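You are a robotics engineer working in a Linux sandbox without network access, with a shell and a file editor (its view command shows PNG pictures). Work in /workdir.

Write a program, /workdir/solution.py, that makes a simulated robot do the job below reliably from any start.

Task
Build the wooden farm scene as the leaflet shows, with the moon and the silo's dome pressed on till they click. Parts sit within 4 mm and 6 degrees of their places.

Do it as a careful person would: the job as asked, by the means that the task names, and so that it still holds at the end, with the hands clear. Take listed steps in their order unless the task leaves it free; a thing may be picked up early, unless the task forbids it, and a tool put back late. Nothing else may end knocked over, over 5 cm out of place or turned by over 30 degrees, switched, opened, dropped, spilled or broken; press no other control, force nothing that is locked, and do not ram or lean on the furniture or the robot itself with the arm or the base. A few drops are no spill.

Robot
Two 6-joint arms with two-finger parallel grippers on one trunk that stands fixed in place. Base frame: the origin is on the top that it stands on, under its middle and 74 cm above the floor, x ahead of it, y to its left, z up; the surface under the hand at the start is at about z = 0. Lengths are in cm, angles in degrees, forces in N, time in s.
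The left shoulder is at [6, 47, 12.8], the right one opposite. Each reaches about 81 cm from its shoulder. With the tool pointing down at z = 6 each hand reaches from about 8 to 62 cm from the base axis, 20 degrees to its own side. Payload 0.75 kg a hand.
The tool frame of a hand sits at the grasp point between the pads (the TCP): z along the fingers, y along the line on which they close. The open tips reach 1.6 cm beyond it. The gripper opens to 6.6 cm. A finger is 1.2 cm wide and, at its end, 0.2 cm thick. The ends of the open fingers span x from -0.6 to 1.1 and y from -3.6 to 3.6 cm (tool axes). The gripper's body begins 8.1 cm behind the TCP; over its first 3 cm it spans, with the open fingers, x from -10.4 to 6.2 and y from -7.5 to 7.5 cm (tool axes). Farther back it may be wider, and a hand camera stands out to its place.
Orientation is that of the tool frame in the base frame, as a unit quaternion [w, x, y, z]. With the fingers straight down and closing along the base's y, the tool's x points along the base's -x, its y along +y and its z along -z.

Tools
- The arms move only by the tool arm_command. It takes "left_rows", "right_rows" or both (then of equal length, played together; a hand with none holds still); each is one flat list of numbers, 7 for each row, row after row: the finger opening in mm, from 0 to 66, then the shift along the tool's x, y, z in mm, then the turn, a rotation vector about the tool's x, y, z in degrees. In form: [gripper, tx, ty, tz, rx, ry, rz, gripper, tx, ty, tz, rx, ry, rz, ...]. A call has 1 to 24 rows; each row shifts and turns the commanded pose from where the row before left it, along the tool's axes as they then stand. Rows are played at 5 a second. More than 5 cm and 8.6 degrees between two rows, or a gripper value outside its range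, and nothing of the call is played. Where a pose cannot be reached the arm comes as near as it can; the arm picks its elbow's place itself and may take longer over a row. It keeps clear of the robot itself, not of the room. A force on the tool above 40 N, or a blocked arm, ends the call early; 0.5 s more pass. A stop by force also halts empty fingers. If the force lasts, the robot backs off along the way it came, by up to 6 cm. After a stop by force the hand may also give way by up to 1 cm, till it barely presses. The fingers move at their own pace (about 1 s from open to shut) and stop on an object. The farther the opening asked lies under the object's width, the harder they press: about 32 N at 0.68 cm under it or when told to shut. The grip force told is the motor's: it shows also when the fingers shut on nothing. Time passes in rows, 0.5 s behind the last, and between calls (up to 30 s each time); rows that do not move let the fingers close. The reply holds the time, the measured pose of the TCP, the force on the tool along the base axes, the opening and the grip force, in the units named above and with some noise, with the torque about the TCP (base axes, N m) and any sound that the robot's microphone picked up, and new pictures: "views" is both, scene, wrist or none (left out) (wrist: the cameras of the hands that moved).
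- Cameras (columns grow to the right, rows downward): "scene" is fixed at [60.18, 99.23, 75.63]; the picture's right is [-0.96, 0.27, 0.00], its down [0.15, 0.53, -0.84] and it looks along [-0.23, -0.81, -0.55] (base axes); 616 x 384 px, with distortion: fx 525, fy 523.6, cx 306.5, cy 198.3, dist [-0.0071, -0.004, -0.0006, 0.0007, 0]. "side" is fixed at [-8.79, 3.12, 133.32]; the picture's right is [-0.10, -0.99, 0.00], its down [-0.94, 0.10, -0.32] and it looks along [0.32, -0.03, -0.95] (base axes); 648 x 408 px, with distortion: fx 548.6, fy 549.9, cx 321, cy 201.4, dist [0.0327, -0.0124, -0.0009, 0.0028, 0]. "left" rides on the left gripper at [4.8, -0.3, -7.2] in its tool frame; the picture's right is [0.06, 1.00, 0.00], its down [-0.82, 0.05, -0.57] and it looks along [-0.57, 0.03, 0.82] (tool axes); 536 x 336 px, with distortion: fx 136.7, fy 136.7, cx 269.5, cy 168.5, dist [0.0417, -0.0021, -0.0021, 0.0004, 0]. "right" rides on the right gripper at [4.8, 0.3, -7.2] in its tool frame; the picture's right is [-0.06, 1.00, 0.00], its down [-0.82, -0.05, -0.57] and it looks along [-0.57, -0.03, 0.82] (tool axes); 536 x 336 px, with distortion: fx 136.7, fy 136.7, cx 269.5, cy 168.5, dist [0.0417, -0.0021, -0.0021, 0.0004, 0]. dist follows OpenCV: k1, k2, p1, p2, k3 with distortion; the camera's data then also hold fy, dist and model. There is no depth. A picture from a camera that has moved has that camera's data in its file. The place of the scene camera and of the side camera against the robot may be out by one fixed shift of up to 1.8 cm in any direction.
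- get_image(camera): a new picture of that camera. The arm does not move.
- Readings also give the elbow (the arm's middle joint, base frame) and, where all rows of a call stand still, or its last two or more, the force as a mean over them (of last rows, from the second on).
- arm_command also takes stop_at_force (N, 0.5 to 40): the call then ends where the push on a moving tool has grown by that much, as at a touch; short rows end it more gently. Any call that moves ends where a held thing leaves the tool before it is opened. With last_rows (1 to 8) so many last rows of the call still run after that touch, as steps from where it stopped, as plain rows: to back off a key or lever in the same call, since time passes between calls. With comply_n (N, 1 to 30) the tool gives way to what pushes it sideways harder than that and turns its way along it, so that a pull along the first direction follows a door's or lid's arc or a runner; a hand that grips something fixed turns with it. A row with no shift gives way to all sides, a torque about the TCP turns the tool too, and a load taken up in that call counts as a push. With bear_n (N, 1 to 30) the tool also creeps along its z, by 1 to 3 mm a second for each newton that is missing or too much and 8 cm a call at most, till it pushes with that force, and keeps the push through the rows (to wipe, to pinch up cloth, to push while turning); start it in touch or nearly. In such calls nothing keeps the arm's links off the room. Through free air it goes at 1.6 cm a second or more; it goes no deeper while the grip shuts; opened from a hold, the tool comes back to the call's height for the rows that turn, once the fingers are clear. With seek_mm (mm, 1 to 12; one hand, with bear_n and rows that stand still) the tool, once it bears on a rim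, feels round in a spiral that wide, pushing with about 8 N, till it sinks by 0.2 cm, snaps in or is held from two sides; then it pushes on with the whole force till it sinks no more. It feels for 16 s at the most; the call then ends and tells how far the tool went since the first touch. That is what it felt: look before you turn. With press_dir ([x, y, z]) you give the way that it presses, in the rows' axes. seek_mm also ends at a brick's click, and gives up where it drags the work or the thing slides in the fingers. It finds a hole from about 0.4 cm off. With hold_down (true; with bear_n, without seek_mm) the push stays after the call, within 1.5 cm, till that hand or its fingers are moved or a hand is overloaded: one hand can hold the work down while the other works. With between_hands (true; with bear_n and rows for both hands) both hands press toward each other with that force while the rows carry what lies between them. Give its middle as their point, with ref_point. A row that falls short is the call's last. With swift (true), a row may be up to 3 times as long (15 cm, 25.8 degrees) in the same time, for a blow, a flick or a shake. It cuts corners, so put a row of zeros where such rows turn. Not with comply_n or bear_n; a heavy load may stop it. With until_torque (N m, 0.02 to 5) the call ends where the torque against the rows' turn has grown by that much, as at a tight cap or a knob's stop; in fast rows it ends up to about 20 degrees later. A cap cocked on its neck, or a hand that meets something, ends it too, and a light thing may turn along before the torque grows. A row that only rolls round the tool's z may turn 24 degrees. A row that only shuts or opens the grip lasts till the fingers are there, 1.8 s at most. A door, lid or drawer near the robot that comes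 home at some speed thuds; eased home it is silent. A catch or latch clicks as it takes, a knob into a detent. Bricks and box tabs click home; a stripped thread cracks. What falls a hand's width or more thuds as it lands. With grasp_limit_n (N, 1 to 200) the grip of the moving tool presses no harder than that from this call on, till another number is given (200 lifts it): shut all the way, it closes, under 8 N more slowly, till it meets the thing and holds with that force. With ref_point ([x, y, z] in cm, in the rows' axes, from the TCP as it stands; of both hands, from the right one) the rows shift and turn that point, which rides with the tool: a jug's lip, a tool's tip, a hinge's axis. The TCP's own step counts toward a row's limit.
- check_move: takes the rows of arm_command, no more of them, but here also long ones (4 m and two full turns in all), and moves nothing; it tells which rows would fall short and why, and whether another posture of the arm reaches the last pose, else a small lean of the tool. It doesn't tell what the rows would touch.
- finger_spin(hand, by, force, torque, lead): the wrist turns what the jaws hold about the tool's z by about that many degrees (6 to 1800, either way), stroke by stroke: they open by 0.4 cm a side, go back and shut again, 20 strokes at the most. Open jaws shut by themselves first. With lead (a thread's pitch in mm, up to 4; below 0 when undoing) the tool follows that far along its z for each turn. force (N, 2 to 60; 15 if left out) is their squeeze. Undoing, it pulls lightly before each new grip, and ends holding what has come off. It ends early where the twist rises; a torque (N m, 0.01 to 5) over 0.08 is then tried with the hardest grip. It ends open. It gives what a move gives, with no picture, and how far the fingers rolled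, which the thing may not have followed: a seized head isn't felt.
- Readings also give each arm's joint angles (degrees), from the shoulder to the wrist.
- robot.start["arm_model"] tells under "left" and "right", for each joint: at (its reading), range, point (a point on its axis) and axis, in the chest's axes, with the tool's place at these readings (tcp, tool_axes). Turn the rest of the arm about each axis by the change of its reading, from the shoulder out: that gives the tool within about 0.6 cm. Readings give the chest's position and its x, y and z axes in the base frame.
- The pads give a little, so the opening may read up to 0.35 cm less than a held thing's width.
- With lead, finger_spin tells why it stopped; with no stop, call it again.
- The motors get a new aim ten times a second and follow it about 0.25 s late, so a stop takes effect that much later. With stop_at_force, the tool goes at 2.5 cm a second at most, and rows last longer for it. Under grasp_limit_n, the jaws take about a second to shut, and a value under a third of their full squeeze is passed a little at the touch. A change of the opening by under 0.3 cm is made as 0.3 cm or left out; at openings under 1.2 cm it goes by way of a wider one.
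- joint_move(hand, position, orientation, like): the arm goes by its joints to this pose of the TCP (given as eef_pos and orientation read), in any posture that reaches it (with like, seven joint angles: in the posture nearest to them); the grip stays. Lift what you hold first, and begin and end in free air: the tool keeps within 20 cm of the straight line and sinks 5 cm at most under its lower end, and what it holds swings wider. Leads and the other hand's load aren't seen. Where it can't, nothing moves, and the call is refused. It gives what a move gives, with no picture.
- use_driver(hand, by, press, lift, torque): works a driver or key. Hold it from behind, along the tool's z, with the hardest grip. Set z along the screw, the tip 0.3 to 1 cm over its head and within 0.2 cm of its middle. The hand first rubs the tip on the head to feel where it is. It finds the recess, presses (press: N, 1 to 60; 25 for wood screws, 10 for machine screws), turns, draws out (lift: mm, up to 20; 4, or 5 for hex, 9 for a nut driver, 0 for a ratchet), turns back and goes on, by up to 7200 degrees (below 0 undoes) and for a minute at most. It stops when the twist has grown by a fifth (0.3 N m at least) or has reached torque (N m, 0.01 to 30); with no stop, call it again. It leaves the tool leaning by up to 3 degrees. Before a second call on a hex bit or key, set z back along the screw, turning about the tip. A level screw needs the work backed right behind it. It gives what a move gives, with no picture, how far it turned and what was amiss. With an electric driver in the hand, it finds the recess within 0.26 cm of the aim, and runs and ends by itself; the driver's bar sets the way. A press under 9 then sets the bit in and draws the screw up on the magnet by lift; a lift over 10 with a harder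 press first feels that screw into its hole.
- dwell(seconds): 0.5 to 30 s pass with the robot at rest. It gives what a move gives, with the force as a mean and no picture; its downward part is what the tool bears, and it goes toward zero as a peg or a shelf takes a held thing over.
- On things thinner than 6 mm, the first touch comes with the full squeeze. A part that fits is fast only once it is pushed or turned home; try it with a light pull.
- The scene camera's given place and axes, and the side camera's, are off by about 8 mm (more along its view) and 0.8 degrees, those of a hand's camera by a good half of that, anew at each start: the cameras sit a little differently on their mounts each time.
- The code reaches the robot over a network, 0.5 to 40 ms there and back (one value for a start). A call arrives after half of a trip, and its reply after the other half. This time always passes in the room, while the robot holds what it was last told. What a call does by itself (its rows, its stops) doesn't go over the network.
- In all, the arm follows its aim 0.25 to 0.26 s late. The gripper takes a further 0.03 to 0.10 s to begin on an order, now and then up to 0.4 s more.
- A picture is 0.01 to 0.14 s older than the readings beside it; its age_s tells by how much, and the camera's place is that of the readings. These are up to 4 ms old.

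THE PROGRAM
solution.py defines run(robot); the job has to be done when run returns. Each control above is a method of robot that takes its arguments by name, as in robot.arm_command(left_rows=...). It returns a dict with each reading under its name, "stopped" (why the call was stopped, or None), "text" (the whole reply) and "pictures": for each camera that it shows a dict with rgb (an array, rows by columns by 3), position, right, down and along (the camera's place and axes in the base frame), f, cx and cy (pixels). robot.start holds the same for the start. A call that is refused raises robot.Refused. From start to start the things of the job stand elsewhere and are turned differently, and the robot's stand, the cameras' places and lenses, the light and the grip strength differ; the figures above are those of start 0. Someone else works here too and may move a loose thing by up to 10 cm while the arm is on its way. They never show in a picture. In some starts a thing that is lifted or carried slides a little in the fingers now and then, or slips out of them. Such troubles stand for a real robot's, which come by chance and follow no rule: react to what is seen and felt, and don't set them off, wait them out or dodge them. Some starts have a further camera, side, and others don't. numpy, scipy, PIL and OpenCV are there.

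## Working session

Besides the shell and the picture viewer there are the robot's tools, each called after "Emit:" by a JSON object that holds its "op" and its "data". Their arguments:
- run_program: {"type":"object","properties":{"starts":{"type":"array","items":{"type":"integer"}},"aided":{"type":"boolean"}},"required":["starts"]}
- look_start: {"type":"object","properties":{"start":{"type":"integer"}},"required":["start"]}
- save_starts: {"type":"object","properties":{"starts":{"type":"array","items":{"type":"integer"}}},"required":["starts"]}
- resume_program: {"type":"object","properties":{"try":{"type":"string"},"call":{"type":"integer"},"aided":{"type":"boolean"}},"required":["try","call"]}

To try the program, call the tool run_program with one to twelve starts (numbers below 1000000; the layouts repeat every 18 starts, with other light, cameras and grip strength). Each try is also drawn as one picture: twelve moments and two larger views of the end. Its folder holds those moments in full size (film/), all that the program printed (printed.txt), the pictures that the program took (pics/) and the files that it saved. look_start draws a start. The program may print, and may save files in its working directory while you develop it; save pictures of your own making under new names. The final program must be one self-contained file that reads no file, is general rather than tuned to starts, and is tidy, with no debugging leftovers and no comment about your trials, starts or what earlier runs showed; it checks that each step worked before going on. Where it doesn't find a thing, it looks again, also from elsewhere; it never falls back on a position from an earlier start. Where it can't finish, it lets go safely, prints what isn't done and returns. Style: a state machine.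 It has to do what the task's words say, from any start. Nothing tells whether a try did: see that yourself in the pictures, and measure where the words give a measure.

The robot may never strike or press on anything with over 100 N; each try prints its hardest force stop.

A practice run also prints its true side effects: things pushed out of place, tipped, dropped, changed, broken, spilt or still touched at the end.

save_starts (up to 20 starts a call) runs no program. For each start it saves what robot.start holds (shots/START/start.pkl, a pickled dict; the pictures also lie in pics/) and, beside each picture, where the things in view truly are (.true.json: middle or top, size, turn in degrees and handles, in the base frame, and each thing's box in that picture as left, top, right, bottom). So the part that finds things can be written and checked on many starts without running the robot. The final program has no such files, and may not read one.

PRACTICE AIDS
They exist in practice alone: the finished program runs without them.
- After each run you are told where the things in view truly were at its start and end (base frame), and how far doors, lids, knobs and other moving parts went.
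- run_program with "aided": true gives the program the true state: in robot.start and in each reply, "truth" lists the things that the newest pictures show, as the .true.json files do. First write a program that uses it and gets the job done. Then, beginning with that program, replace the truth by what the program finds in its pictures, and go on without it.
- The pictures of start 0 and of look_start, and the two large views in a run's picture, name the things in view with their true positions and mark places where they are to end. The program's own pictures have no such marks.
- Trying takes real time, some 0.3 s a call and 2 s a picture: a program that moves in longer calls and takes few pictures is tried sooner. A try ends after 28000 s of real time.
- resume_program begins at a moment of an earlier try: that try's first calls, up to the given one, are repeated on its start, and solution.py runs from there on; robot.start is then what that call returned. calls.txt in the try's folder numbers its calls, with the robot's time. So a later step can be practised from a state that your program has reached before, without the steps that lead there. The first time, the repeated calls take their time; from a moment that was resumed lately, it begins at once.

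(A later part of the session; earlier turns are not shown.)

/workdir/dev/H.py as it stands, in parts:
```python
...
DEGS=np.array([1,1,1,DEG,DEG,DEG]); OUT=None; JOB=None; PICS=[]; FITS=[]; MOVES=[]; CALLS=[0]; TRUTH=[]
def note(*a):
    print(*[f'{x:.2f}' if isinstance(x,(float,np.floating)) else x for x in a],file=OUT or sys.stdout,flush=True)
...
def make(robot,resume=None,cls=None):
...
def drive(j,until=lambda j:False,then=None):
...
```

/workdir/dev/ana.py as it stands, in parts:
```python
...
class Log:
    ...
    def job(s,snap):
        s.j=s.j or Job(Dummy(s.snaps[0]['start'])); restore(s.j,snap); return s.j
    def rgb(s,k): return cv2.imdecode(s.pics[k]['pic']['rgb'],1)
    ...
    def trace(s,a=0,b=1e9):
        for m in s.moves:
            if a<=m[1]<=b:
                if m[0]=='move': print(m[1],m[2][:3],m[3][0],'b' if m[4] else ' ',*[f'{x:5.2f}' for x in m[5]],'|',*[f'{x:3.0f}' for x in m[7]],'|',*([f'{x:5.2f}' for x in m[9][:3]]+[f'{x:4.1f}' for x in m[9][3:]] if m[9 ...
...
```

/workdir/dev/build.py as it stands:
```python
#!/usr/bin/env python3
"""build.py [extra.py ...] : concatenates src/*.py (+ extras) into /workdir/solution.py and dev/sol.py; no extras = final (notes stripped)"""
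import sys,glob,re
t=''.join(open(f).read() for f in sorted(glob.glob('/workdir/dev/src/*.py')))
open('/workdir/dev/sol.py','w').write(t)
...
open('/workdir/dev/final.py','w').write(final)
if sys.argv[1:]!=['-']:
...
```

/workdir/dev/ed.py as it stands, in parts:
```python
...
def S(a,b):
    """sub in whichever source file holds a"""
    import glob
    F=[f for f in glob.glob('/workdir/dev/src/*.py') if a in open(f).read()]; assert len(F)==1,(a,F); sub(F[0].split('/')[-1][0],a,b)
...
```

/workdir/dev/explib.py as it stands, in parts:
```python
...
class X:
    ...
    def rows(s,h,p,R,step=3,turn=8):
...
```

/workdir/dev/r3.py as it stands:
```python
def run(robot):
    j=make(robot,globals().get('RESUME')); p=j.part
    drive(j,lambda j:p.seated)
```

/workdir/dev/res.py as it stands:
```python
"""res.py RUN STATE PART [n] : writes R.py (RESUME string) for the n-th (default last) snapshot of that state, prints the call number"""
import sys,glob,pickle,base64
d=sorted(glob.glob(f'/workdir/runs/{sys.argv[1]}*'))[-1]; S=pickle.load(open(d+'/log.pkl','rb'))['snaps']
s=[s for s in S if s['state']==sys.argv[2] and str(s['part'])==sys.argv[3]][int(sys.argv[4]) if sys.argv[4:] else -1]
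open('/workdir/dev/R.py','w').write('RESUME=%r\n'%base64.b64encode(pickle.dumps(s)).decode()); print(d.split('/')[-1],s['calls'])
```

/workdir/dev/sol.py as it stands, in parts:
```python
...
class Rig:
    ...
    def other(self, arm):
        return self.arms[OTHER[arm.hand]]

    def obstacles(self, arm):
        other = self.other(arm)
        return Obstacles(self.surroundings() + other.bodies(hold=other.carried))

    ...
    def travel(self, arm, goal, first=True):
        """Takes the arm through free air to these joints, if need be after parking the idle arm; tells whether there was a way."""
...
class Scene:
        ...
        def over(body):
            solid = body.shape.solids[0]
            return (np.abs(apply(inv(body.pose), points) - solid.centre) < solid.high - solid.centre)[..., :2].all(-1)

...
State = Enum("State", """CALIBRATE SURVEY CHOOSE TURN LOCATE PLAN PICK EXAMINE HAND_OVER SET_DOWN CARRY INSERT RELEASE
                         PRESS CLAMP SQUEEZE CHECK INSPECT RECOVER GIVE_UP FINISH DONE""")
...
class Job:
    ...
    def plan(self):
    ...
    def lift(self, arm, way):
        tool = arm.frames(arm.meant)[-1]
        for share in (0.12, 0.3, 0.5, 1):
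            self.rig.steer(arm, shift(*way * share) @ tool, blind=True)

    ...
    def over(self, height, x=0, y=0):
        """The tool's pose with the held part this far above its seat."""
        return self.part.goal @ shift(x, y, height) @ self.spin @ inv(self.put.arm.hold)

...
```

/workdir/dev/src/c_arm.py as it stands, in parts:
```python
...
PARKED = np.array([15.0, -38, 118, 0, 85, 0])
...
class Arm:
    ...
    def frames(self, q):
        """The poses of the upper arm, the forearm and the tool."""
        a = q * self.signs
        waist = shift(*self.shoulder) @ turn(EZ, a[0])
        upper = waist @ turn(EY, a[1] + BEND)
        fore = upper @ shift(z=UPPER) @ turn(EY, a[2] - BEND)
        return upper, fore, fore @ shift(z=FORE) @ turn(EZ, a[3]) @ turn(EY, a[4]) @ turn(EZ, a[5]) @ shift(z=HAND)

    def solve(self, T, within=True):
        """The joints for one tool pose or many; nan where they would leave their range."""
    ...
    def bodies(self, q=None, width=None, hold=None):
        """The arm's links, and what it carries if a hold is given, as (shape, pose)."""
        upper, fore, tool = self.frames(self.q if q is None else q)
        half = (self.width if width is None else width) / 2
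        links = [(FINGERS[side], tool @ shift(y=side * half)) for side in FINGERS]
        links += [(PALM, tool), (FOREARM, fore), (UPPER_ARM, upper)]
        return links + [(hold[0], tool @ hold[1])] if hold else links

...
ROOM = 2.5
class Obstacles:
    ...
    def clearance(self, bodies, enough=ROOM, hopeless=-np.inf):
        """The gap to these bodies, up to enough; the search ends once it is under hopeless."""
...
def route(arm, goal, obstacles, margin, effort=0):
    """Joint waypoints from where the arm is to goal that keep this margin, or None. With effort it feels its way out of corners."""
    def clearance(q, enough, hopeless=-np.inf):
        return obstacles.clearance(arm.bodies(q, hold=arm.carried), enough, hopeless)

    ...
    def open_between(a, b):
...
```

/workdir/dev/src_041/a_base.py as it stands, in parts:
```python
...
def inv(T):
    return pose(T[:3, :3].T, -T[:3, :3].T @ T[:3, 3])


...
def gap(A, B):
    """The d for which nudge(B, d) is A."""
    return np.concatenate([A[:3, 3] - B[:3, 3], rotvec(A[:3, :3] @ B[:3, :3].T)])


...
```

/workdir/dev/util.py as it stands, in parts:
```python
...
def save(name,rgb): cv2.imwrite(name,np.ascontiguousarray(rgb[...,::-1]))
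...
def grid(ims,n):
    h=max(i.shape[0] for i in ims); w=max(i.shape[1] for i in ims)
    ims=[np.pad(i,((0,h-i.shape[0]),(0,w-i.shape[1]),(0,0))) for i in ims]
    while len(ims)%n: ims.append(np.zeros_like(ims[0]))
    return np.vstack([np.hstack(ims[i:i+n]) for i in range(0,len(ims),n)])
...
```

```bash
cd /workdir/dev && cat > e1.py <<'E'
from ed import *
S('''[(0.3, (6, 12)), (0.9, (18, 36))] + [(1.5, range(27, 140, 12))] * part.long:''','''[(0.3, (6, 12)), (0.9, (18, 36)), (1.5, range(27, 140, 12))][:3 if part.long else 2]:''')
E
python3 e1.py && python3 build.py H.py R.py r3.py
```

```text
(no output)
```

Emit:
{"op": "resume_program", "data": {"try": "041_start100", "call": 400}}

```text
start 100: the program ran to its end; ended at 681 s after 68 calls; force stops 0; side effects: none; picture: runs/044_start100/film.png
truly, at the start (base frame, cm): farm plinth middle [35.0, 3.0, 2.5], turned -90.0 degrees; night sky panel middle [51.6, 30.0, 8.4], turned -90.0 degrees; wide hill middle [44.5, 30.0, 5.3], turned -90.0 degrees; dark green hill middle [38.0, 36.5, 3.7], turned -90.0 degrees; ploughed hill middle [38.0, 23.5, 3.4], turned -90.0 degrees; picket fence middle [31.5, 36.0, 2.6], turned -90.0 degrees; picket fence middle [31.5, 25.0, 2.6], turned -90.0 degrees; wooden cow middle [25.0, 30.4, 3.0], turned -90.0 degrees; tall fir middle [50.0, -5.0, 5.0], turned 71.0 degrees; short fir middle [40.5, -33.4, 4.0], turned 156.0 degrees; short fir middle [62.7, -31.4, 1.2], turned 67.0 degrees; autumn tree middle [48.8, -34.1, 3.3], turned 120.0 degrees; wooden barn middle [52.5, 13.0, 2.8], turned 161.0 degrees; barn roof middle [33.0, -17.0, 2.1], turned -90.0 degrees; wooden house middle [34.0, -34.7, 3.0], turned 53.0 degrees; house roof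 middle [19.2, -22.8, 1.7], turned 90.0 degrees
truly, at the end (base frame, cm): farm plinth middle [34.9, 3.0, 2.5], turned -90.0 degrees; night sky panel middle [42.4, 3.0, 9.7], turned -90.0 degrees; wide hill middle [40.2, 3.0, 6.6], turned -90.0 degrees; dark green hill middle [38.1, 8.5, 5.0], turned -90.0 degrees; ploughed hill middle [38.1, -2.5, 4.7], turned -90.0 degrees; picket fence middle [31.5, 36.0, 2.6], turned -90.0 degrees; picket fence middle [31.5, 25.0, 2.6], turned -90.0 degrees; wooden cow middle [25.0, 30.3, 3.0], turned -90.0 degrees; tall fir middle [50.0, -5.0, 5.0], turned 71.0 degrees; short fir middle [40.5, -33.4, 4.0], turned 156.0 degrees; short fir middle [62.7, -31.4, 1.2], turned 67.0 degrees; autumn tree middle [48.8, -34.1, 3.3], turned 120.0 degrees; wooden barn middle [52.5, 13.0, 2.8], turned 161.0 degrees; barn roof middle [33.0, -17.0, 2.1], turned -90.0 degrees; wooden house middle [34.0, -34.7, 3.0], turned 53.0 degrees; house roof middle [19.2, -22.8, 1.7], turned 90.0 degrees
```

```bash
cd /workdir/dev && ./w 044_start100 420 900 | cut -c1-160 | head -50
```

```text
== EXAMINE green hill call 427
in hand 0.70 150.25 [-0.12 -0.01 0.02 0.37 -0.05 0.49]
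examined 0.13 0 2
== CARRY green hill call 432
NB parked other
== INSERT green hill call 439
in hand 0.60 217.00 [-0.08 -0.02 0.06 0.49 3.3 0.05]
measure 0.59 [0.03 -0.02 -0.03 0.45 0.62 0.02] 0.87 [-0.15 0.05 -0.11 0.18 0.29 0.24]
hop [-0.05 -0.03 0.23] [0.02 0.05 -1.18]
in hand 0.63 130.75 [0.04 0. 0.06 0.2 -0.32 -0.17]
measure 0.62 [0.03 -0.03 -0.05 0.53 0.28 -0.24] 0.86 [-0.01 -0. -0.01 0.08 0.05 -0.05]
gone in [0.02 0.03 -0.03] 0.06 0.89
== RELEASE green hill call 458
== CHECK green hill call 466
measure 0.65 [-0. -0.01 -0.13 0.25 0.5 -0.45] 0.85 [0.05 -0.01 0.01 0.04 0.05 0.22]
CHECK 0.65 [-0. -0.05 -0.14] 0.15 0.84
```

```bash
cd /workdir/dev && python3 res.py 041_start100 CARRY 'green hill' 0 && cat > r5.py <<'E'
def run(robot):
    j=make(robot,globals().get('RESUME')); p=j.part; j.state=State.EXAMINE if j.state is State.CARRY else State.RECOVER
    drive(j,lambda j:p.seated)
E
python3 build.py H.py R.py r5.py
```

```text
041_start100 427
```

Emit:
{"op": "resume_program", "data": {"try": "041_start100", "call": 427}}

```text
start 100: the program ran to its end; ended at 689 s after 49 calls; force stops 0; side effects: none; picture: runs/045_start100/film.png
truly, at the start (base frame, cm): farm plinth middle [35.0, 3.0, 2.5], turned -90.0 degrees; night sky panel middle [51.6, 30.0, 8.4], turned -90.0 degrees; wide hill middle [44.5, 30.0, 5.3], turned -90.0 degrees; dark green hill middle [38.0, 36.5, 3.7], turned -90.0 degrees; ploughed hill middle [38.0, 23.5, 3.4], turned -90.0 degrees; picket fence middle [31.5, 36.0, 2.6], turned -90.0 degrees; picket fence middle [31.5, 25.0, 2.6], turned -90.0 degrees; wooden cow middle [25.0, 30.4, 3.0], turned -90.0 degrees; tall fir middle [50.0, -5.0, 5.0], turned 71.0 degrees; short fir middle [40.5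, -33.4, 4.0], turned 156.0 degrees; short fir middle [62.7, -31.4, 1.2], turned 67.0 degrees; autumn tree middle [48.8, -34.1, 3.3], turned 120.0 degrees; wooden barn middle [52.5, 13.0, 2.8], turned 161.0 degrees; barn roof middle [33.0, -17.0, 2.1], turned -90.0 degrees; wooden house middle [34.0, -34.7, 3.0], turned 53.0 degrees; house roof middle [19.2, -22.8, 1.7], turned 90.0 degrees
truly, at the end (base frame, cm): farm plinth middle [34.9, 3.0, 2.5], turned -90.0 degrees; night sky panel middle [42.4, 3.0, 9.7], turned -90.0 degrees; wide hill middle [40.2, 3.0, 6.6], turned -90.0 degrees; dark green hill middle [38.1, 8.5, 5.0], turned -90.0 degrees; ploughed hill middle [38.1, -2.5, 4.7], turned -90.0 degrees; picket fence middle [31.5, 36.0, 2.6], turned -90.0 degrees; picket fence middle [31.5, 25.0, 2.6], turned -90.0 degrees; wooden cow middle [25.0, 30.3, 3.0], turned -90.0 degrees; tall fir middle [50.0, -5.0, 5.0], turned 71.0 degrees; short fir middle [40.5, -33.4, 4.0], turned 156.0 degrees; short fir middle [62.7, -31.4, 1.2], turned 67.0 degrees; autumn tree middle [48.8, -34.1, 3.3], turned 120.0 degrees; wooden barn middle [52.5, 13.0, 2.8], turned 161.0 degrees; barn roof middle [33.0, -17.0, 2.1], turned -90.0 degrees; wooden house middle [34.0, -34.7, 3.0], turned 53.0 degrees; house roof middle [19.1, -22.8, 1.7], turned 90.0 degrees
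```

```bash
cd /workdir/dev && ./w 045_start100 420 900 | cut -c1-160 | head -50
```

```text
== EXAMINE green hill call 427
in hand 0.76 165.50 [0.93 0.01 0.53 0.28 15.7 0.48]
in hand 0.73 190.25 [0.01 0. -0. 0.37 0.13 0.64]
NB examined 4.00 1 2
== PLAN green hill call 440
plan left left False 1.84 (-4.2, 0, 5.3)
== CARRY green hill call 440
NB parked other
== INSERT green hill call 447
in hand 0.69 258.75 [0.03 -0.01 -0.08 0.49 -0.79 0.22]
measure 0.68 [0.02 -0.02 -0.09 0.42 0.09 0.26] 0.84 [-0.12 0.01 -0.17 0.28 0.25 0.28]
hop [-0.08 -0.06 0.22] [0.09 0.02 -1.12]
in hand 0.74 174.75 [0.05 -0. 0.02 -0.3 0.31 -0.45]
measure 0.74 [0.03 -0.02 -0.04 0.15 0.04 -0.28] 0.89 [-0.01 0.01 0.03 0.04 0.09 -0.06]
gone in [0.02 0. -0.05] 0.06 1.10
== RELEASE green hill call 466
== CHECK green hill call 474
measure 0.67 [-0.07 0.02 -0.11 -0.08 0.25 0.23] 0.89 [-0.06 0.02 0.02 -0.04 0.05 -0.04]
CHECK 0.67 [0.01 -0.02 -0.13] 0.13 0.34
```

```bash
cd /workdir/dev && python3 res.py 041_start100 INSERT 'green hill' 0 && python3 build.py H.py R.py r5.py
```

```text
041_start100 431
```

Emit:
{"op": "resume_program", "data": {"try": "041_start100", "call": 431}}

```text
start 100: the program ran to its end; ended at 769 s after 107 calls; force stops 0; side effects: none; picture: runs/046_start100/film.png
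truly, at the start (base frame, cm): farm plinth middle [35.0, 3.0, 2.5], turned -90.0 degrees; night sky panel middle [51.6, 30.0, 8.4], turned -90.0 degrees; wide hill middle [44.5, 30.0, 5.3], turned -90.0 degrees; dark green hill middle [38.0, 36.5, 3.7], turned -90.0 degrees; ploughed hill middle [38.0, 23.5, 3.4], turned -90.0 degrees; picket fence middle [31.5, 36.0, 2.6], turned -90.0 degrees; picket fence middle [31.5, 25.0, 2.6], turned -90.0 degrees; wooden cow middle [25.0, 30.4, 3.0], turned -90.0 degrees; tall fir middle [50.0, -5.0, 5.0], turned 71.0 degrees; short fir middle [40.5, -33.4, 4.0], turned 156.0 degrees; short fir middle [62.7, -31.4, 1.2], turned 67.0 degrees; autumn tree middle [48.8, -34.1, 3.3], turned 120.0 degrees; wooden barn middle [52.5, 13.0, 2.8], turned 161.0 degrees; barn roof middle [33.0, -17.0, 2.1], turned -90.0 degrees; wooden house middle [34.0, -34.7, 3.0], turned 53.0 degrees; house roof middle [19.2, -22.8, 1.7], turned 90.0 degrees
truly, at the end (base frame, cm): farm plinth middle [34.9, 3.0, 2.5], turned -90.0 degrees; night sky panel middle [42.4, 3.0, 9.7], turned -90.0 degrees; wide hill middle [40.2, 3.0, 6.6], turned -90.0 degrees; dark green hill middle [38.1, 8.5, 5.0], turned -90.0 degrees; ploughed hill middle [38.1, -2.5, 4.7], turned -90.0 degrees; picket fence middle [31.5, 36.0, 2.6], turned -90.0 degrees; picket fence middle [31.5, 25.0, 2.6], turned -90.0 degrees; wooden cow middle [25.0, 30.3, 3.0], turned -90.0 degrees; tall fir middle [50.0, -5.0, 5.0], turned 71.0 degrees; short fir middle [40.5, -33.4, 4.0], turned 156.0 degrees; short fir middle [62.7, -31.4, 1.2], turned 67.0 degrees; autumn tree middle [48.8, -34.1, 3.3], turned 120.0 degrees; wooden barn middle [52.5, 13.0, 2.8], turned 161.0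 degrees; barn roof middle [33.0, -17.0, 2.1], turned -90.0 degrees; wooden house middle [34.0, -34.7, 3.0], turned 53.0 degrees; house roof middle [19.2, -22.8, 1.7], turned 90.0 degrees
```

```bash
cd /workdir/dev && ./w 046_start100 420 900 | cut -c1-160 | head -60
```

```text
== RECOVER green hill call 431
plinth 0.77 0.77 [-0.18 0.05 -0.16 0.16 0.49 0.06]
== EXAMINE green hill call 438
in hand 0.71 166.75 [0.24 0. 0.35 -0.85 93.57 -0.46]
NB examined 16.16 0 2
== PLAN green hill call 442
plan left right True 1.36 (2.5, 0, 2.9)
== HAND_OVER green hill call 442
in hand 0.76 185.50 [-0. -0.01 -0.07 -0.8 -0.35 0.28]
again 0.73 92.92 120.25 [-0.04 0.15 0.04 0. -0.35 0.19]
grip 0.47 [0.09 -0.09 0.05 0.04 -0. 0.27]
== PLAN green hill call 473
plan right left False 4.67 (-4.2, 0, 5.3)
== HAND_OVER green hill call 473
in hand 0.80 189.50 [-0.23 0.03 -0.01 0.13 0.83 -0.33]
again 0.80 58.17 73.25 [0.12 -0.05 0.04 0.14 -0.06 0.46]
grip 0.47 [0.05 -0.03 0.11 -0.07 0.21 0.01]
== CARRY green hill call 504
== INSERT green hill call 508
in hand 0.67 226.75 [0. -0.04 0. 0.13 -0.41 0.6]
measure 0.66 [0.05 -0.05 -0.07 0.15 -0.11 0.68] 0.88 [0.04 -0.01 0.01 0.12 -0.11 0.21]
hop [-0.02 -0.08 0.22] [0.08 0.03 -1.24]
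in hand 0.69 141.25 [0.04 -0. 0.02 -0.08 0.19 -0.26]
measure 0.67 [0.03 -0.04 -0.03 0.16 -0.06 0.07] 0.89 [0. 0.01 0.01 0.04 -0.05 -0.07]
gone in [0.05 -0.02 -0.11] 0.11 1.07
== RELEASE green hill call 528
== CHECK green hill call 536
measure 0.66 [-0.06 -0.03 -0.05 -1.38 -0.44 -0.75] 0.85 [0.02 -0.01 0.02 -0.06 0.04 0.16]
CHECK 0.66 [0.1 -0.04 -0.06] 0.10 1.68
```

```bash
cd /workdir/dev && python3 res.py 041_start100 LOCATE 'wide hill' 0 && cat > r6.py <<'E'
def run(robot):
    j=make(robot,globals().get('RESUME')); p=j.part; lift=j.lift; todo=[1]
    def l(arm,way):
        lift(arm,way)
        if todo:
            todo.pop(); z={arm.hand+'_rows':[0.]*7*2}
            r=j.rig.robot.arm_command(**z,grasp_limit_n=1); note('NB loosened',r[arm.hand+'_gripper_width'],r[arm.hand+'_grip_force'])
            r=j.rig.robot.arm_command(**z,grasp_limit_n=200); note('NB tightened',r[arm.hand+'_gripper_width'],r[arm.hand+'_grip_force'])
    j.lift=l
    drive(j,lambda j:p.seated)
E
python3 build.py H.py R.py r6.py
```

```text
041_start100 245
```

Emit:
{"op": "resume_program", "data": {"try": "041_start100", "call": 245}}

```text
start 100: the program ran to its end; ended at 613 s after 189 calls; force stops 0; side effects: none; picture: runs/047_start100/film.png
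truly, at the start (base frame, cm): farm plinth middle [35.0, 3.0, 2.5], turned -90.0 degrees; night sky panel middle [51.6, 30.0, 8.4], turned -90.0 degrees; wide hill middle [44.5, 30.0, 5.3], turned -90.0 degrees; dark green hill middle [38.0, 36.5, 3.7], turned -90.0 degrees; ploughed hill middle [38.0, 23.5, 3.4], turned -90.0 degrees; picket fence middle [31.5, 36.0, 2.6], turned -90.0 degrees; picket fence middle [31.5, 25.0, 2.6], turned -90.0 degrees; wooden cow middle [25.0, 30.4, 3.0], turned -90.0 degrees; tall fir middle [50.0, -5.0, 5.0], turned 71.0 degrees; short fir middle [40.5, -33.4, 4.0], turned 156.0 degrees; short fir middle [62.7, -31.4, 1.2], turned 67.0 degrees; autumn tree middle [48.8, -34.1, 3.3], turned 120.0 degrees; wooden barn middle [52.5, 13.0, 2.8], turned 161.0 degrees; barn roof middle [33.0, -17.0, 2.1], turned -90.0 degrees; wooden house middle [34.0, -34.7, 3.0], turned 53.0 degrees; house roof middle [19.2, -22.8, 1.7], turned 90.0 degrees
truly, at the end (base frame, cm): farm plinth middle [31.2, -0.2, 2.5], turned -93.0 degrees; night sky panel middle [38.6, -0.6, 9.7], turned -93.0 degrees; wide hill middle [36.5, -0.5, 6.6], turned -93.0 degrees; dark green hill middle [38.0, 36.5, 3.7], turned -90.0 degrees; ploughed hill middle [38.0, 23.5, 3.4], turned -90.0 degrees; picket fence middle [31.5, 36.0, 2.6], turned -90.0 degrees; picket fence middle [31.5, 25.0, 2.6], turned -90.0 degrees; wooden cow middle [25.0, 30.3, 3.0], turned -90.0 degrees; tall fir middle [50.0, -5.0, 5.0], turned 71.0 degrees; short fir middle [40.5, -33.4, 4.0], turned 156.0 degrees; short fir middle [62.7, -31.4, 1.2], turned 67.0 degrees; autumn tree middle [48.8, -34.1, 3.3], turned 120.0 degrees; wooden barn middle [52.5, 13.0, 2.8], turned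 161.0 degrees; barn roof middle [33.0, -17.0, 2.1], turned -90.0 degrees; wooden house middle [34.0, -34.7, 3.0], turned 53.0 degrees; house roof middle [19.1, -22.8, 1.7], turned 90.0 degrees
```

```bash
cd /workdir/dev && ./w 047_start100 260 900 | cut -c1-160 | head -60
```

```text
== EXAMINE wide hill call 275
in hand 0.69 298.25 [-0.12 0.02 0.22 -0.33 13.39 0.57]
in hand 0.76 327.75 [0.08 0.05 -0.08 -0.5 -0.78 0.46]
NB examined 4.80 1 2
== PLAN wide hill call 288
plan left left False 1.64 (-9.3, 0, 7.9)
== CARRY wide hill call 288
== INSERT wide hill call 292
in hand 0.43 338.75 [-0.21 -0.03 0.04 -4.61 -0.51 2.06]
measure 0.21 [0.02 0.01 -0.14 0.28 -0.82 2.35] 0.20 [-0.16 0.01 0.13 -0.69 0.24 -0.23]
plinth 0.16 0.75 [-2.39 -2.29 -0.09 0.25 0.21 1.53]
SETBACK INSERT wide hill the plinth has moved 
== RECOVER wide hill call 296
plinth 0.75 0.75 [-0.43 -0.17 0.02 -0.08 0.01 0.44]
== EXAMINE wide hill call 303
in hand 0.26 294.25 [-0.03 -0.03 -0.04 -0.5 2.5 3.56]
in hand 0.60 167.50 [0.04 -0.04 -0.01 -4.48 8.18 2.73]
in hand 0.56 237.50 [-0.03 -0.05 0.02 -4.78 5.5 2.29]
in hand 0.64 279.75 [-0.03 -0.04 0.06 -4.1 4.19 2.43]
NB examined 6.84 3 2
== PLAN wide hill call 335
plan left right False 4.42 (9.2, 0, 6.8)
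== HAND_OVER wide hill call 335
in hand 0.86 329.75 [-0.06 -0.04 0.73 -0.51 31.18 0.44]
SETBACK HAND_OVER wide hill there is no way to the wide hill 
== RECOVER wide hill call 341
plinth 0.68 0.68 [-1.1 -0.76 -0.02 0.03 0.09 -4.74]
== EXAMINE wide hill call 343
in hand 0.87 332.25 [0.01 -0.05 -0.05 -0.18 -0.29 0.62]
examined 0.08 0 2
== PLAN wide hill call 347
plan left right False 4.37 (9.2, 0, 6.8)
== HAND_OVER wide hill call 347
in hand 0.79 325.25 [-0.27 -0. 0.08 -0.62 -0.06 0.35]
again 0.67 67.48 118.50 [0. 0.16 0.12 -0.04 -0.21 -0.33]
grip 0.50 [0.02 -0.07 0.05 0.11 0.08 -0.01]
== CARRY wide hill call 379
== INSERT wide hill call 383
in hand 0.84 330.50 [-0.1 -0.01 0.03 1.54 0.35 0.46]
measure 0.78 [0.14 -0. 0.06 0.44 -0.41 -0.11] 0.88 [0.15 0.1 0.21 -0.02 -0.54 0.09]
hop [0.06 0. 0.08] [-0.02 0. -0.07]
in hand 0.85 325.00 [-0.11 0. -0.02 1.25 0.07 0.31]
measure 0.79 [0.11 -0. 0. 0.96 -0.12 -0.12] 0.89 [-0.01 0.01 -0.02 -0.04 0.01 0.03]
hop [0.21 0.05 -0.03] [0.13 0.16 0.04]
in hand 0.86 328.00 [-0.07 0. 0.05 -0.69 -0.06 -0.23]
measure 0.84 [0.06 0. -0.01 0.52 0.02 -0.2] 0.88 [-0.02 0.04 -0.01 0.04 0.05 0.16]
hop [0.05 -0.14 0.14] [0.02 0.21 -1.25]
in hand 0.89 172.00 [0.13 0. 0.04 -0.52 0.02 0.38]
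measure 0.88 [-0.07 0. -0.05 0.1 0.09 0.29] 0.85 [0.02 -0.06 0. -0.04 -0.1 -0.15]
gone in [-0.01 0.08 -0.13] 0.17 0.49
== RELEASE wide hill call 424
== CHECK wide hill call 432
measure 0.87 [-0.31 0.01 -0.15 -0.79 0.22 0.01] 0.88 [0.01 0.04 -0. -0.01 0.07 -0.07]
CHECK 0.87 [0.01 0.1 -0.16] 0.18 0.52
```

```bash
cd /workdir/dev && grep NB ../runs/047_start100/notes.txt | head -3; cat > t1.py <<'E'
from ana import *
L=Log('047_start100')
L.trace(268,302)
ks=[k for k,p in enumerate(L.pics) if 283<=p['calls']<=297]
print([(k,L.pics[k]['calls'],L.pics[k]['hand']) for k in ks])
save('/tmp/a.png',grid([L.rgb(k)[::-1,::-1] for k in ks][:4],2))
E
python3 t1.py
```

```text
NB loosened 0.61 3.90
NB tightened 0.58 32.80
NB examined 4.80 1 2
270 PIC l b  0.14  0.04  0.23 |   0   0  -7 | -27.09  3.72 -1.14 -0.0  0.5  0.7
271 PIC l b  0.15  0.05  0.27 |  -0  -0  -7 | -27.04  3.72 -0.52 -0.1  0.4  0.7
272 PIC l b  0.10  0.06  0.27 |  -0   0  -7 | -27.04  3.77  0.16 -0.2  0.5  0.8
273 PIC l b  0.07  0.04  0.17 |   1  -1  -7 | -27.06  3.83  2.01 -0.2  0.4  0.9
277 EXA r    0.23 -0.03  0.85 |  -4 -18   0 |
278 EXA r   -0.16  0.13  0.16 |  -4 -18   1 |
281 EXA l b  0.07  0.02  0.31 |   2   1  -7 | -29.12  3.78  0.19 -0.1 13.8  0.6
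282 EXA l b  0.11  0.03  0.30 |  -0   0  -7 | -29.10  3.71  0.82 -0.3 13.8  0.6
283 EXA l b  0.05  0.00  0.16 |   1  -0  -7 | -29.17  3.82  1.64 -0.2 14.0  0.8
284 EXA l b  0.06 -0.01  0.22 |   1   0  -7 | -29.17  3.80  3.33 -0.3 14.0  0.8
285 EXA r    0.15 -0.18 -0.17 |  -0   2   3 |
286 EXA r   -0.26  0.08  0.24 |   1   5   2 |
289 CAR l   -0.44 -0.19  0.11 |  12  -2  -5 | -2.41  2.76  4.18 -1.2 -0.1  1.9
290 CAR l   -1.72 -1.75 -0.09 |  14   4  -6 | -1.76  2.43  4.31  1.3 -0.1  2.9
291 CAR l    0.25  0.44 -0.65 |   5   4   5 |  0.57 -0.28  4.01  0.2 -0.9 -0.4
292 CAR l    0.25  0.44  0.03 |   9  -0   4 |  0.44 -0.31  2.46  0.1  0.0 -0.4
293 INS r   -0.38  0.12 -0.60 |   2  14  -2 |
294 INS r   -0.00  0.11  0.19 |   0  -3   2 |
298 REC l b -0.03  0.03  0.29 |   8   2  -6 | -1.56  2.16  2.50  0.3  0.1 -2.0
299 REC l b  0.11  0.08  0.67 |   8   1  -8 | -1.59  1.97  2.49  0.0  0.5 -2.1
300 REC l b  0.31  0.10  0.87 |   5   2 -11 | -1.60  1.66  2.76 -0.4  0.7 -2.3
301 REC l b  0.55  0.23  0.93 |   4   2  -8 | -1.48  1.34  3.94 -0.6  0.8 -2.6
[(5, 287, 'right'), (6, 288, 'left'), (7, 295, 'left'), (8, 296, 'right')]
```

View /tmp/a.png

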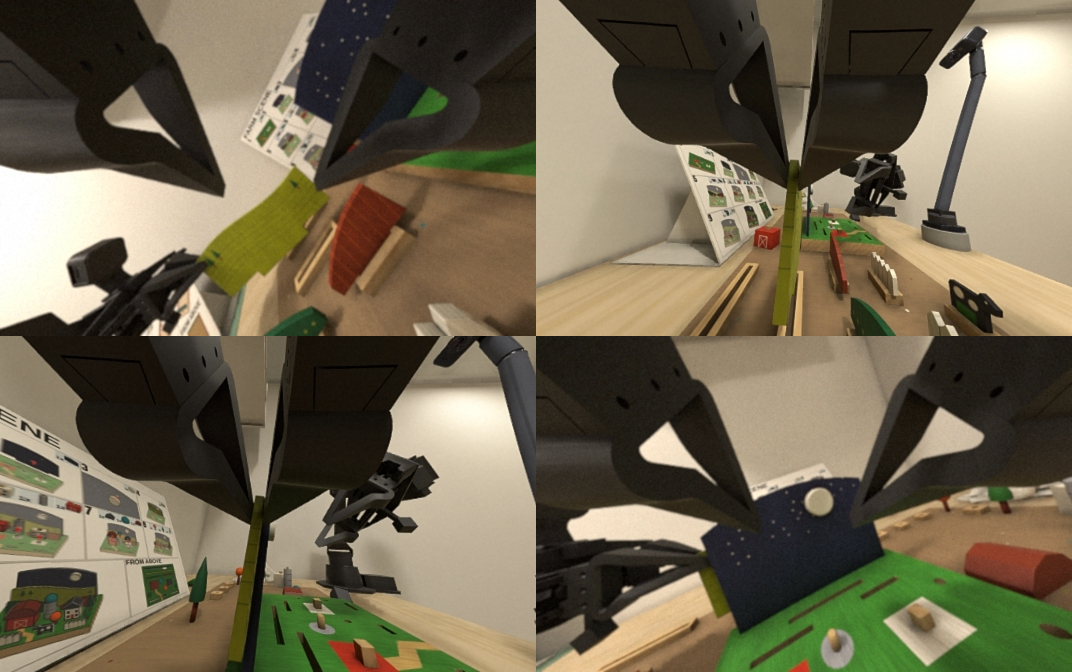

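```bash
cd /workdir/dev && cat > t1.py <<'E'
from ana import *
L=Log('047_start100')
s=[s for s in L.snaps if s['state']=='PLAN'][1]; j=L.job(s); print(s['calls']); j.plan()
arm=j.put.arm; part=j.part; j.spin=inv(part.goal)@j.put.place; ob=j.rig.obstacles(arm)
for h in (3,2.2,1.5):
    goal=arm.solve(j.over(part.depth+h)); print(h,goal,ob.clearance(arm.bodies(goal,hold=arm.carried)))
goal=arm.solve(j.over(part.depth+3))
path=route(arm,goal,ob,ROOM) or route(arm,goal,ob,.6*ROOM)
for a,b in zip([arm.q]+path,path):
    print()
    for q in np.linspace(a,b,12): print(gap(inv(part.goal)@arm.frames(q)[-1]@arm.hold,np.eye(4))/DEGS,round(ob.clearance(arm.bodies(q,hold=arm.carried)),2))
E
python3 t1.py; sed -n '/^class Solid/,/^class Shape/p' src/a_base.py
```

```text
288
plan left left False 1.64 (-9.3, 0, 7.9)
3 [  21.72   17.55  113.85   93.61   64.4  -129.86] -0.9458387121177729
2.2 [  21.72   18.59  114.18   94.26   64.49 -131.37] -0.5610056031556994
1.5 [  21.73   19.52  114.42   94.82   64.59 -132.67] -0.36000404847350254

[-29.13   3.8    3.41  -0.3   13.22   0.78] 2.5
[-27.47   4.5    3.52  -0.42  11.9    1.24] 2.5
[-25.8    5.13   3.63  -0.66  10.6    1.73] 2.5
[-24.14   5.71   3.73  -0.99   9.31   2.22] 2.5
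[-22.48   6.23   3.83  -1.43   8.05   2.74] 2.5
[-20.83   6.68   3.92  -1.96   6.82   3.27] 2.48
[-19.19   7.08   4.    -2.59   5.62   3.81] 2.31
[-17.55   7.43   4.07  -3.32   4.46   4.37] 2.5
[-15.93   7.71   4.11  -4.14   3.34   4.95] 2.11
[-14.33   7.94   4.14  -5.05   2.26   5.53] 1.83
[-12.74   8.12   4.14  -6.04   1.23   6.13] 1.9
[-11.17   8.24   4.11  -7.11   0.26   6.74] 1.94

[-11.17   8.24   4.11  -7.11   0.26   6.74] 1.94
[-10.     7.65   4.17  -6.4    0.17   6.11] 2.28
[-8.86  7.03  4.22 -5.7   0.09  5.49] 2.5
[-7.75  6.37  4.26 -5.01  0.02  4.87] 2.5
[-6.66  5.68  4.29 -4.34 -0.04  4.25] 2.3
[-5.61  4.96  4.31 -3.68 -0.08  3.64] 1.57
[-4.59  4.2   4.32 -3.04 -0.1   3.03] 0.86
[-3.6   3.42  4.32 -2.41 -0.11  2.42] 0.09
[-2.65  2.6   4.3  -1.79 -0.11  1.81] -0.3
[-1.73  1.76  4.28 -1.18 -0.09  1.21] -0.68
[-0.85  0.89  4.25 -0.59 -0.05  0.61] -0.83
[-0.   0.   4.2  0.  -0.   0. ] -0.95
class Solid:
    """A convex body, used to find what is hidden and what would collide."""

    def __init__(self, corners):
        hull = ConvexHull(corners)
        planes = np.unique(hull.equations.round(5), axis=0)
        self.corners = np.asarray(corners, float)[hull.vertices]
        self.normals, self.offsets = planes[:, :3], planes[:, 3]
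        self.low, self.high = self.corners.min(0), self.corners.max(0)
        self.centre = (self.low + self.high) / 2
        self.radius = norm(self.corners - self.centre).max()
        skin, pitch = [self.corners], np.clip(self.radius / 12, 0.35, 1.5)
        for face, k in itertools.product(range(len(hull.simplices)), range(3)):
            if face < hull.neighbors[face, k] and hull.equations[face, :3] @ hull.equations[hull.neighbors[face, k], :3] < 0.999:
                a, b = hull.points[np.delete(hull.simplices[face], k)]
                skin.append(np.linspace(a, b, int(norm(b - a) / pitch) + 2))
        skin = np.vstack(skin)
        self.skin = skin[np.unique((skin / (0.8 * pitch)).round(), axis=0, return_index=True)[1]]

    def distance(self, points):
        beyond = norm(np.maximum(np.maximum(self.low - points, points - self.high), 0))
        facing = (points @ self.normals.T + self.offsets).max(1)
        return np.where(beyond > 0, np.maximum(beyond, facing), facing)

    def nearest(self, points, enough):
        """The least distance of these points, where it is under enough."""
        beyond = norm(np.maximum(np.maximum(self.low - points, points - self.high), 0))
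        points = points[beyond <= max(enough, 0)]
        return self.distance(points).min() if len(points) else enough

    def entry(self, eye, rays, grow=0.0):
        """The share of each ray after which it enters the body; inf where it misses."""
        first = np.full(len(rays), np.inf)
        to = self.centre - eye
        near = np.flatnonzero(to @ to - (rays @ to) ** 2 / (rays * rays).sum(1) < (self.radius + 2 * grow + 0.1) ** 2)
        if len(near):
            rate = rays[near] @ self.normals.T + 1e-12
            t = (grow - self.normals @ eye - self.offsets) / rate
            enter = np.where(rate < 0, t, 0).max(1).clip(0)
            leave = np.where(rate > 0, t, np.inf).min(1)
            first[near] = np.where(enter < leave, enter, np.inf)
        return first


class Shape:
```

```bash
cd /workdir/dev && cat > e1.py <<'E'
from ed import *
S('''    if open_between(arm.q, goal):
        return [goal]
''','''    if ends[1][0] < 0.4: note("NB goal room", ends[1][0])
    if ends[1][0] < 0:
        return None
    if open_between(arm.q, goal):
        return [goal]
''')
S('''        obstacles, other = self.obstacles(arm), self.other(arm)
        path = route(arm, goal, obstacles, ROOM) or route(arm, goal, obstacles, 0.6 * ROOM)
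        if not path and first and not other.load and not other.parked and self.travel(other, PARKED, False):
''','''        obstacles, other = self.obstacles(arm), self.other(arm)
        path = route(arm, goal, obstacles, ROOM) or route(arm, goal, obstacles, 0.6 * ROOM)
        crowded = not path or Obstacles(other.bodies()).clearance(arm.bodies(goal, hold=arm.carried)) < 1.5
        if crowded and first and not other.load and not other.parked and self.travel(other, PARKED, False):
''')
E
python3 e1.py; python3 build.py H.py R.py r6.py; cat build.py; grep -n "travel(" src/*.py
```

```text
#!/usr/bin/env python3
"""build.py [extra.py ...] : concatenates src/*.py (+ extras) into /workdir/solution.py and dev/sol.py; no extras = final (notes stripped)"""
import sys,glob,re
t=''.join(open(f).read() for f in sorted(glob.glob('/workdir/dev/src/*.py')))
open('/workdir/dev/sol.py','w').write(t)
final=re.sub(r'(?m)^ *(if [^\n]*: )?note\(.*\n','',t); compile(final,'final','exec'); assert 'note(' not in final
open('/workdir/dev/final.py','w').write(final)
if sys.argv[1:]!=['-']:
    open('/workdir/solution.py','w').write(t+''.join('\n\n'+open('/workdir/dev/'+f).read() for f in sys.argv[1:]) if sys.argv[1:] else final)
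src/e_rig.py:114:    def travel(self, arm, goal, first=True):
src/e_rig.py:121:        if crowded and first and not other.load and not other.parked and self.travel(other, PARKED, False):
src/e_rig.py:123:            return self.travel(arm, goal, False)
src/e_rig.py:134:        if not arm.parked and not self.travel(arm, PARKED):
src/e_rig.py:169:        arrived = any(self.travel(arm, joints[k]) for _, k in sorted(options)[:4])
src/h_job.py:197:        if not count or not rig.travel(arm, arm.solve(plinth.pose @ grasp @ shift(z=-STAND_OFF))):
src/h_job.py:312:        if not rig.travel(arm, arm.solve(part.pose @ grasp.tool @ shift(z=-STAND_OFF))):
src/h_job.py:383:        if not rig.travel(arm, arm.solve(shift(*LIFT) @ tool)):
src/h_job.py:399:        if not rig.travel(giver, giver.solve(giving.place @ inv(giver.hold))):
src/h_job.py:414:        if not any(rig.travel(arm, arm.solve(self.over(part.depth + height))) for height in (3, 2.2, 1.5)):
src/h_job.py:570:        if not rig.travel(arm, arm.solve(home @ shift(z=-STAND_OFF))):
src/h_job.py:588:        if not stance or not self.rig.travel(stance.arm, stance.arm.solve(stance.tool @ shift(z=-8))):
```

```bash
cd /workdir/dev && cat > e1.py <<'E'
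from ed import *
S('''if crowded and first and not other.load and not other.parked''','''if crowded and first and other.opening > 0 and not other.parked''')
E
python3 e1.py; python3 build.py H.py R.py r6.py
```

```text
(no output)
```

Emit:
{"op": "resume_program", "data": {"try": "041_start100", "call": 245}}

```text
start 100: the program ran to its end; ended at 496 s after 79 calls; force stops 0; side effects: none; picture: runs/048_start100/film.png
truly, at the start (base frame, cm): farm plinth middle [35.0, 3.0, 2.5], turned -90.0 degrees; night sky panel middle [51.6, 30.0, 8.4], turned -90.0 degrees; wide hill middle [44.5, 30.0, 5.3], turned -90.0 degrees; dark green hill middle [38.0, 36.5, 3.7], turned -90.0 degrees; ploughed hill middle [38.0, 23.5, 3.4], turned -90.0 degrees; picket fence middle [31.5, 36.0, 2.6], turned -90.0 degrees; picket fence middle [31.5, 25.0, 2.6], turned -90.0 degrees; wooden cow middle [25.0, 30.4, 3.0], turned -90.0 degrees; tall fir middle [50.0, -5.0, 5.0], turned 71.0 degrees; short fir middle [40.5, -33.4, 4.0], turned 156.0 degrees; short fir middle [62.7, -31.4, 1.2], turned 67.0 degrees; autumn tree middle [48.8, -34.1, 3.3], turned 120.0 degrees; wooden barn middle [52.5, 13.0, 2.8], turned 161.0 degrees; barn roof middle [33.0, -17.0, 2.1], turned -90.0 degrees; wooden house middle [34.0, -34.7, 3.0], turned 53.0 degrees; house roof middle [19.2, -22.8, 1.7], turned 90.0 degrees
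truly, at the end (base frame, cm): farm plinth middle [34.9, 3.0, 2.5], turned -90.0 degrees; night sky panel middle [42.3, 3.0, 9.7], turned -90.0 degrees; wide hill middle [40.2, 3.0, 6.6], turned -90.0 degrees; dark green hill middle [38.0, 36.5, 3.7], turned -90.0 degrees; ploughed hill middle [38.0, 23.5, 3.4], turned -90.0 degrees; picket fence middle [31.5, 36.0, 2.6], turned -90.0 degrees; picket fence middle [31.5, 25.0, 2.6], turned -90.0 degrees; wooden cow middle [25.0, 30.4, 3.0], turned -90.0 degrees; tall fir middle [50.0, -5.0, 5.0], turned 71.0 degrees; short fir middle [40.5, -33.4, 4.0], turned 156.0 degrees; short fir middle [62.7, -31.4, 1.2], turned 67.0 degrees; autumn tree middle [48.8, -34.1, 3.3], turned 120.0 degrees; wooden barn middle [52.5, 13.0, 2.8], turned 161.0 degrees; barn roof middle [33.0, -17.0, 2.1], turned -90.0 degrees; wooden house middle [34.0, -34.7, 3.0], turned 53.0 degrees; house roof middle [19.2, -22.8, 1.7], turned 90.0 degrees
```

```bash
cd /workdir/dev && ./w 048_start100 260 900 | cut -c1-160 | head -40
```

```text
== EXAMINE wide hill call 275
in hand 0.70 297.25 [-0.07 0.02 0.18 -0.24 13.4 0.48]
in hand 0.72 330.50 [0.05 0.04 -0.06 -0.55 -0.55 0.6]
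NB examined 4.89 1 2
== PLAN wide hill call 288
plan left left False 1.75 (-9.3, 0, 7.9)
== CARRY wide hill call 288
NB goal room -0.74
NB goal room -0.74
NB parked other
== INSERT wide hill call 295
in hand 0.86 320.25 [-0.23 -0.02 0.03 -0.07 -0.33 0.28]
measure 0.85 [-0.05 -0.02 -0.07 -0.14 0.57 0.2] 0.88 [-0.14 0.07 -0.06 0.31 0.09 0.51]
hop [-0.04 -0.07 0.07] [0.05 0.09 -1.09]
in hand 0.76 289.50 [0.03 0.01 0.07 0.33 0.09 -0.39]
measure 0.75 [0.12 -0.02 -0.05 0.12 0. -0.19] 0.90 [-0.01 0. 0.03 0.03 0.07 0.04]
gone in [0.03 0.03 -0.04] 0.07 0.73
== RELEASE wide hill call 314
== CHECK wide hill call 322
measure 0.79 [0.01 0.03 -0.21 -0.06 0.02 0.14] 0.91 [-0.03 0.03 -0.04 -0.01 -0.02 -0.09]
CHECK 0.79 [-0.01 0.03 -0.17] 0.18 0.23
```

```bash
cd /workdir/dev && cat > r7.py <<'E'
def run(robot):
    j=make(robot,globals().get('RESUME')); p=j.part; cmd=j.rig.command; todo=[1]
    def c(arm,rows):
        if todo and j.state is State.CARRY and arm.load and len(rows)>6:
            todo.pop(); z={arm.hand+'_rows':[0.]*7*2}; k=len(rows)//4; cmd(arm,rows[:k]); rows=rows[k:]
            r=j.rig.robot.arm_command(**z,grasp_limit_n=1); note('NB loosened',r[arm.hand+'_gripper_width'],r[arm.hand+'_grip_force'])
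            r=j.rig.robot.arm_command(**z,grasp_limit_n=200)
        return cmd(arm,rows)
    j.rig.command=c
    drive(j,lambda j:p.seated)
E
python3 build.py H.py R.py r7.py
```

```text
(no output)
```

Emit:
{"op": "resume_program", "data": {"try": "041_start100", "call": 245}}

```text
start 100: the program ran to its end; ended at 488 s after 72 calls; force stops 0; side effects: none; picture: runs/049_start100/film.png
truly, at the start (base frame, cm): farm plinth middle [35.0, 3.0, 2.5], turned -90.0 degrees; night sky panel middle [51.6, 30.0, 8.4], turned -90.0 degrees; wide hill middle [44.5, 30.0, 5.3], turned -90.0 degrees; dark green hill middle [38.0, 36.5, 3.7], turned -90.0 degrees; ploughed hill middle [38.0, 23.5, 3.4], turned -90.0 degrees; picket fence middle [31.5, 36.0, 2.6], turned -90.0 degrees; picket fence middle [31.5, 25.0, 2.6], turned -90.0 degrees; wooden cow middle [25.0, 30.4, 3.0], turned -90.0 degrees; tall fir middle [50.0, -5.0, 5.0], turned 71.0 degrees; short fir middle [40.5, -33.4, 4.0], turned 156.0 degrees; short fir middle [62.7, -31.4, 1.2], turned 67.0 degrees; autumn tree middle [48.8, -34.1, 3.3], turned 120.0 degrees; wooden barn middle [52.5, 13.0, 2.8], turned 161.0 degrees; barn roof middle [33.0, -17.0, 2.1], turned -90.0 degrees; wooden house middle [34.0, -34.7, 3.0], turned 53.0 degrees; house roof middle [19.2, -22.8, 1.7], turned 90.0 degrees
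truly, at the end (base frame, cm): farm plinth middle [34.9, 3.0, 2.5], turned -90.0 degrees; night sky panel middle [42.3, 3.0, 9.7], turned -90.0 degrees; wide hill middle [40.2, 3.0, 6.6], turned -90.0 degrees; dark green hill middle [38.0, 36.5, 3.7], turned -90.0 degrees; ploughed hill middle [38.0, 23.5, 3.4], turned -90.0 degrees; picket fence middle [31.5, 36.0, 2.6], turned -90.0 degrees; picket fence middle [31.5, 25.0, 2.6], turned -90.0 degrees; wooden cow middle [25.0, 30.3, 3.0], turned -90.0 degrees; tall fir middle [50.0, -5.0, 5.0], turned 71.0 degrees; short fir middle [40.5, -33.4, 4.0], turned 156.0 degrees; short fir middle [62.7, -31.4, 1.2], turned 67.0 degrees; autumn tree middle [48.8, -34.1, 3.3], turned 120.0 degrees; wooden barn middle [52.5, 13.0, 2.8], turned 161.0 degrees; barn roof middle [33.0, -17.0, 2.1], turned -90.0 degrees; wooden house middle [34.0, -34.7, 3.0], turned 53.0 degrees; house roof middle [19.2, -22.8, 1.7], turned 90.0 degrees
```

```bash
cd /workdir/dev && ./w 049_start100 260 900 'measure|hop' | cut -c1-130 | head -60
```

```text
== EXAMINE wide hill call 273
stick 0.69 330.75 0.70 335.50
in hand 0.69 330.75 [0.29 0.03 0.02 -0.87 -0.42 0.91]
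examined 0.29 0 2
== CARRY wide hill call 278
NB goal room -1.17
NB goal room -1.17
NB parked other
NB loosened 0.61 3.30
== INSERT wide hill call 288
stick 0.87 347.75 0.87 346.00
in hand 0.87 347.75 [-0.24 -0.02 0.15 -0.21 6.23 0.42]
pq 0.90 1063.75 0.90 1063.75
stick 0.85 264.00 0.86 253.00
in hand 0.85 264.00 [0.08 -0. 0.1 0.47 -0.22 -0.39]
pq 0.92 1046.75 0.92 1046.75
gone in [0.03 0.05 0.11] 0.17 1.29
== RELEASE wide hill call 307
== CHECK wide hill call 315
pq 0.93 1032.25 0.93 1032.25
CHECK 0.83 [0.02 0.04 -0.18] 0.18 0.03
```

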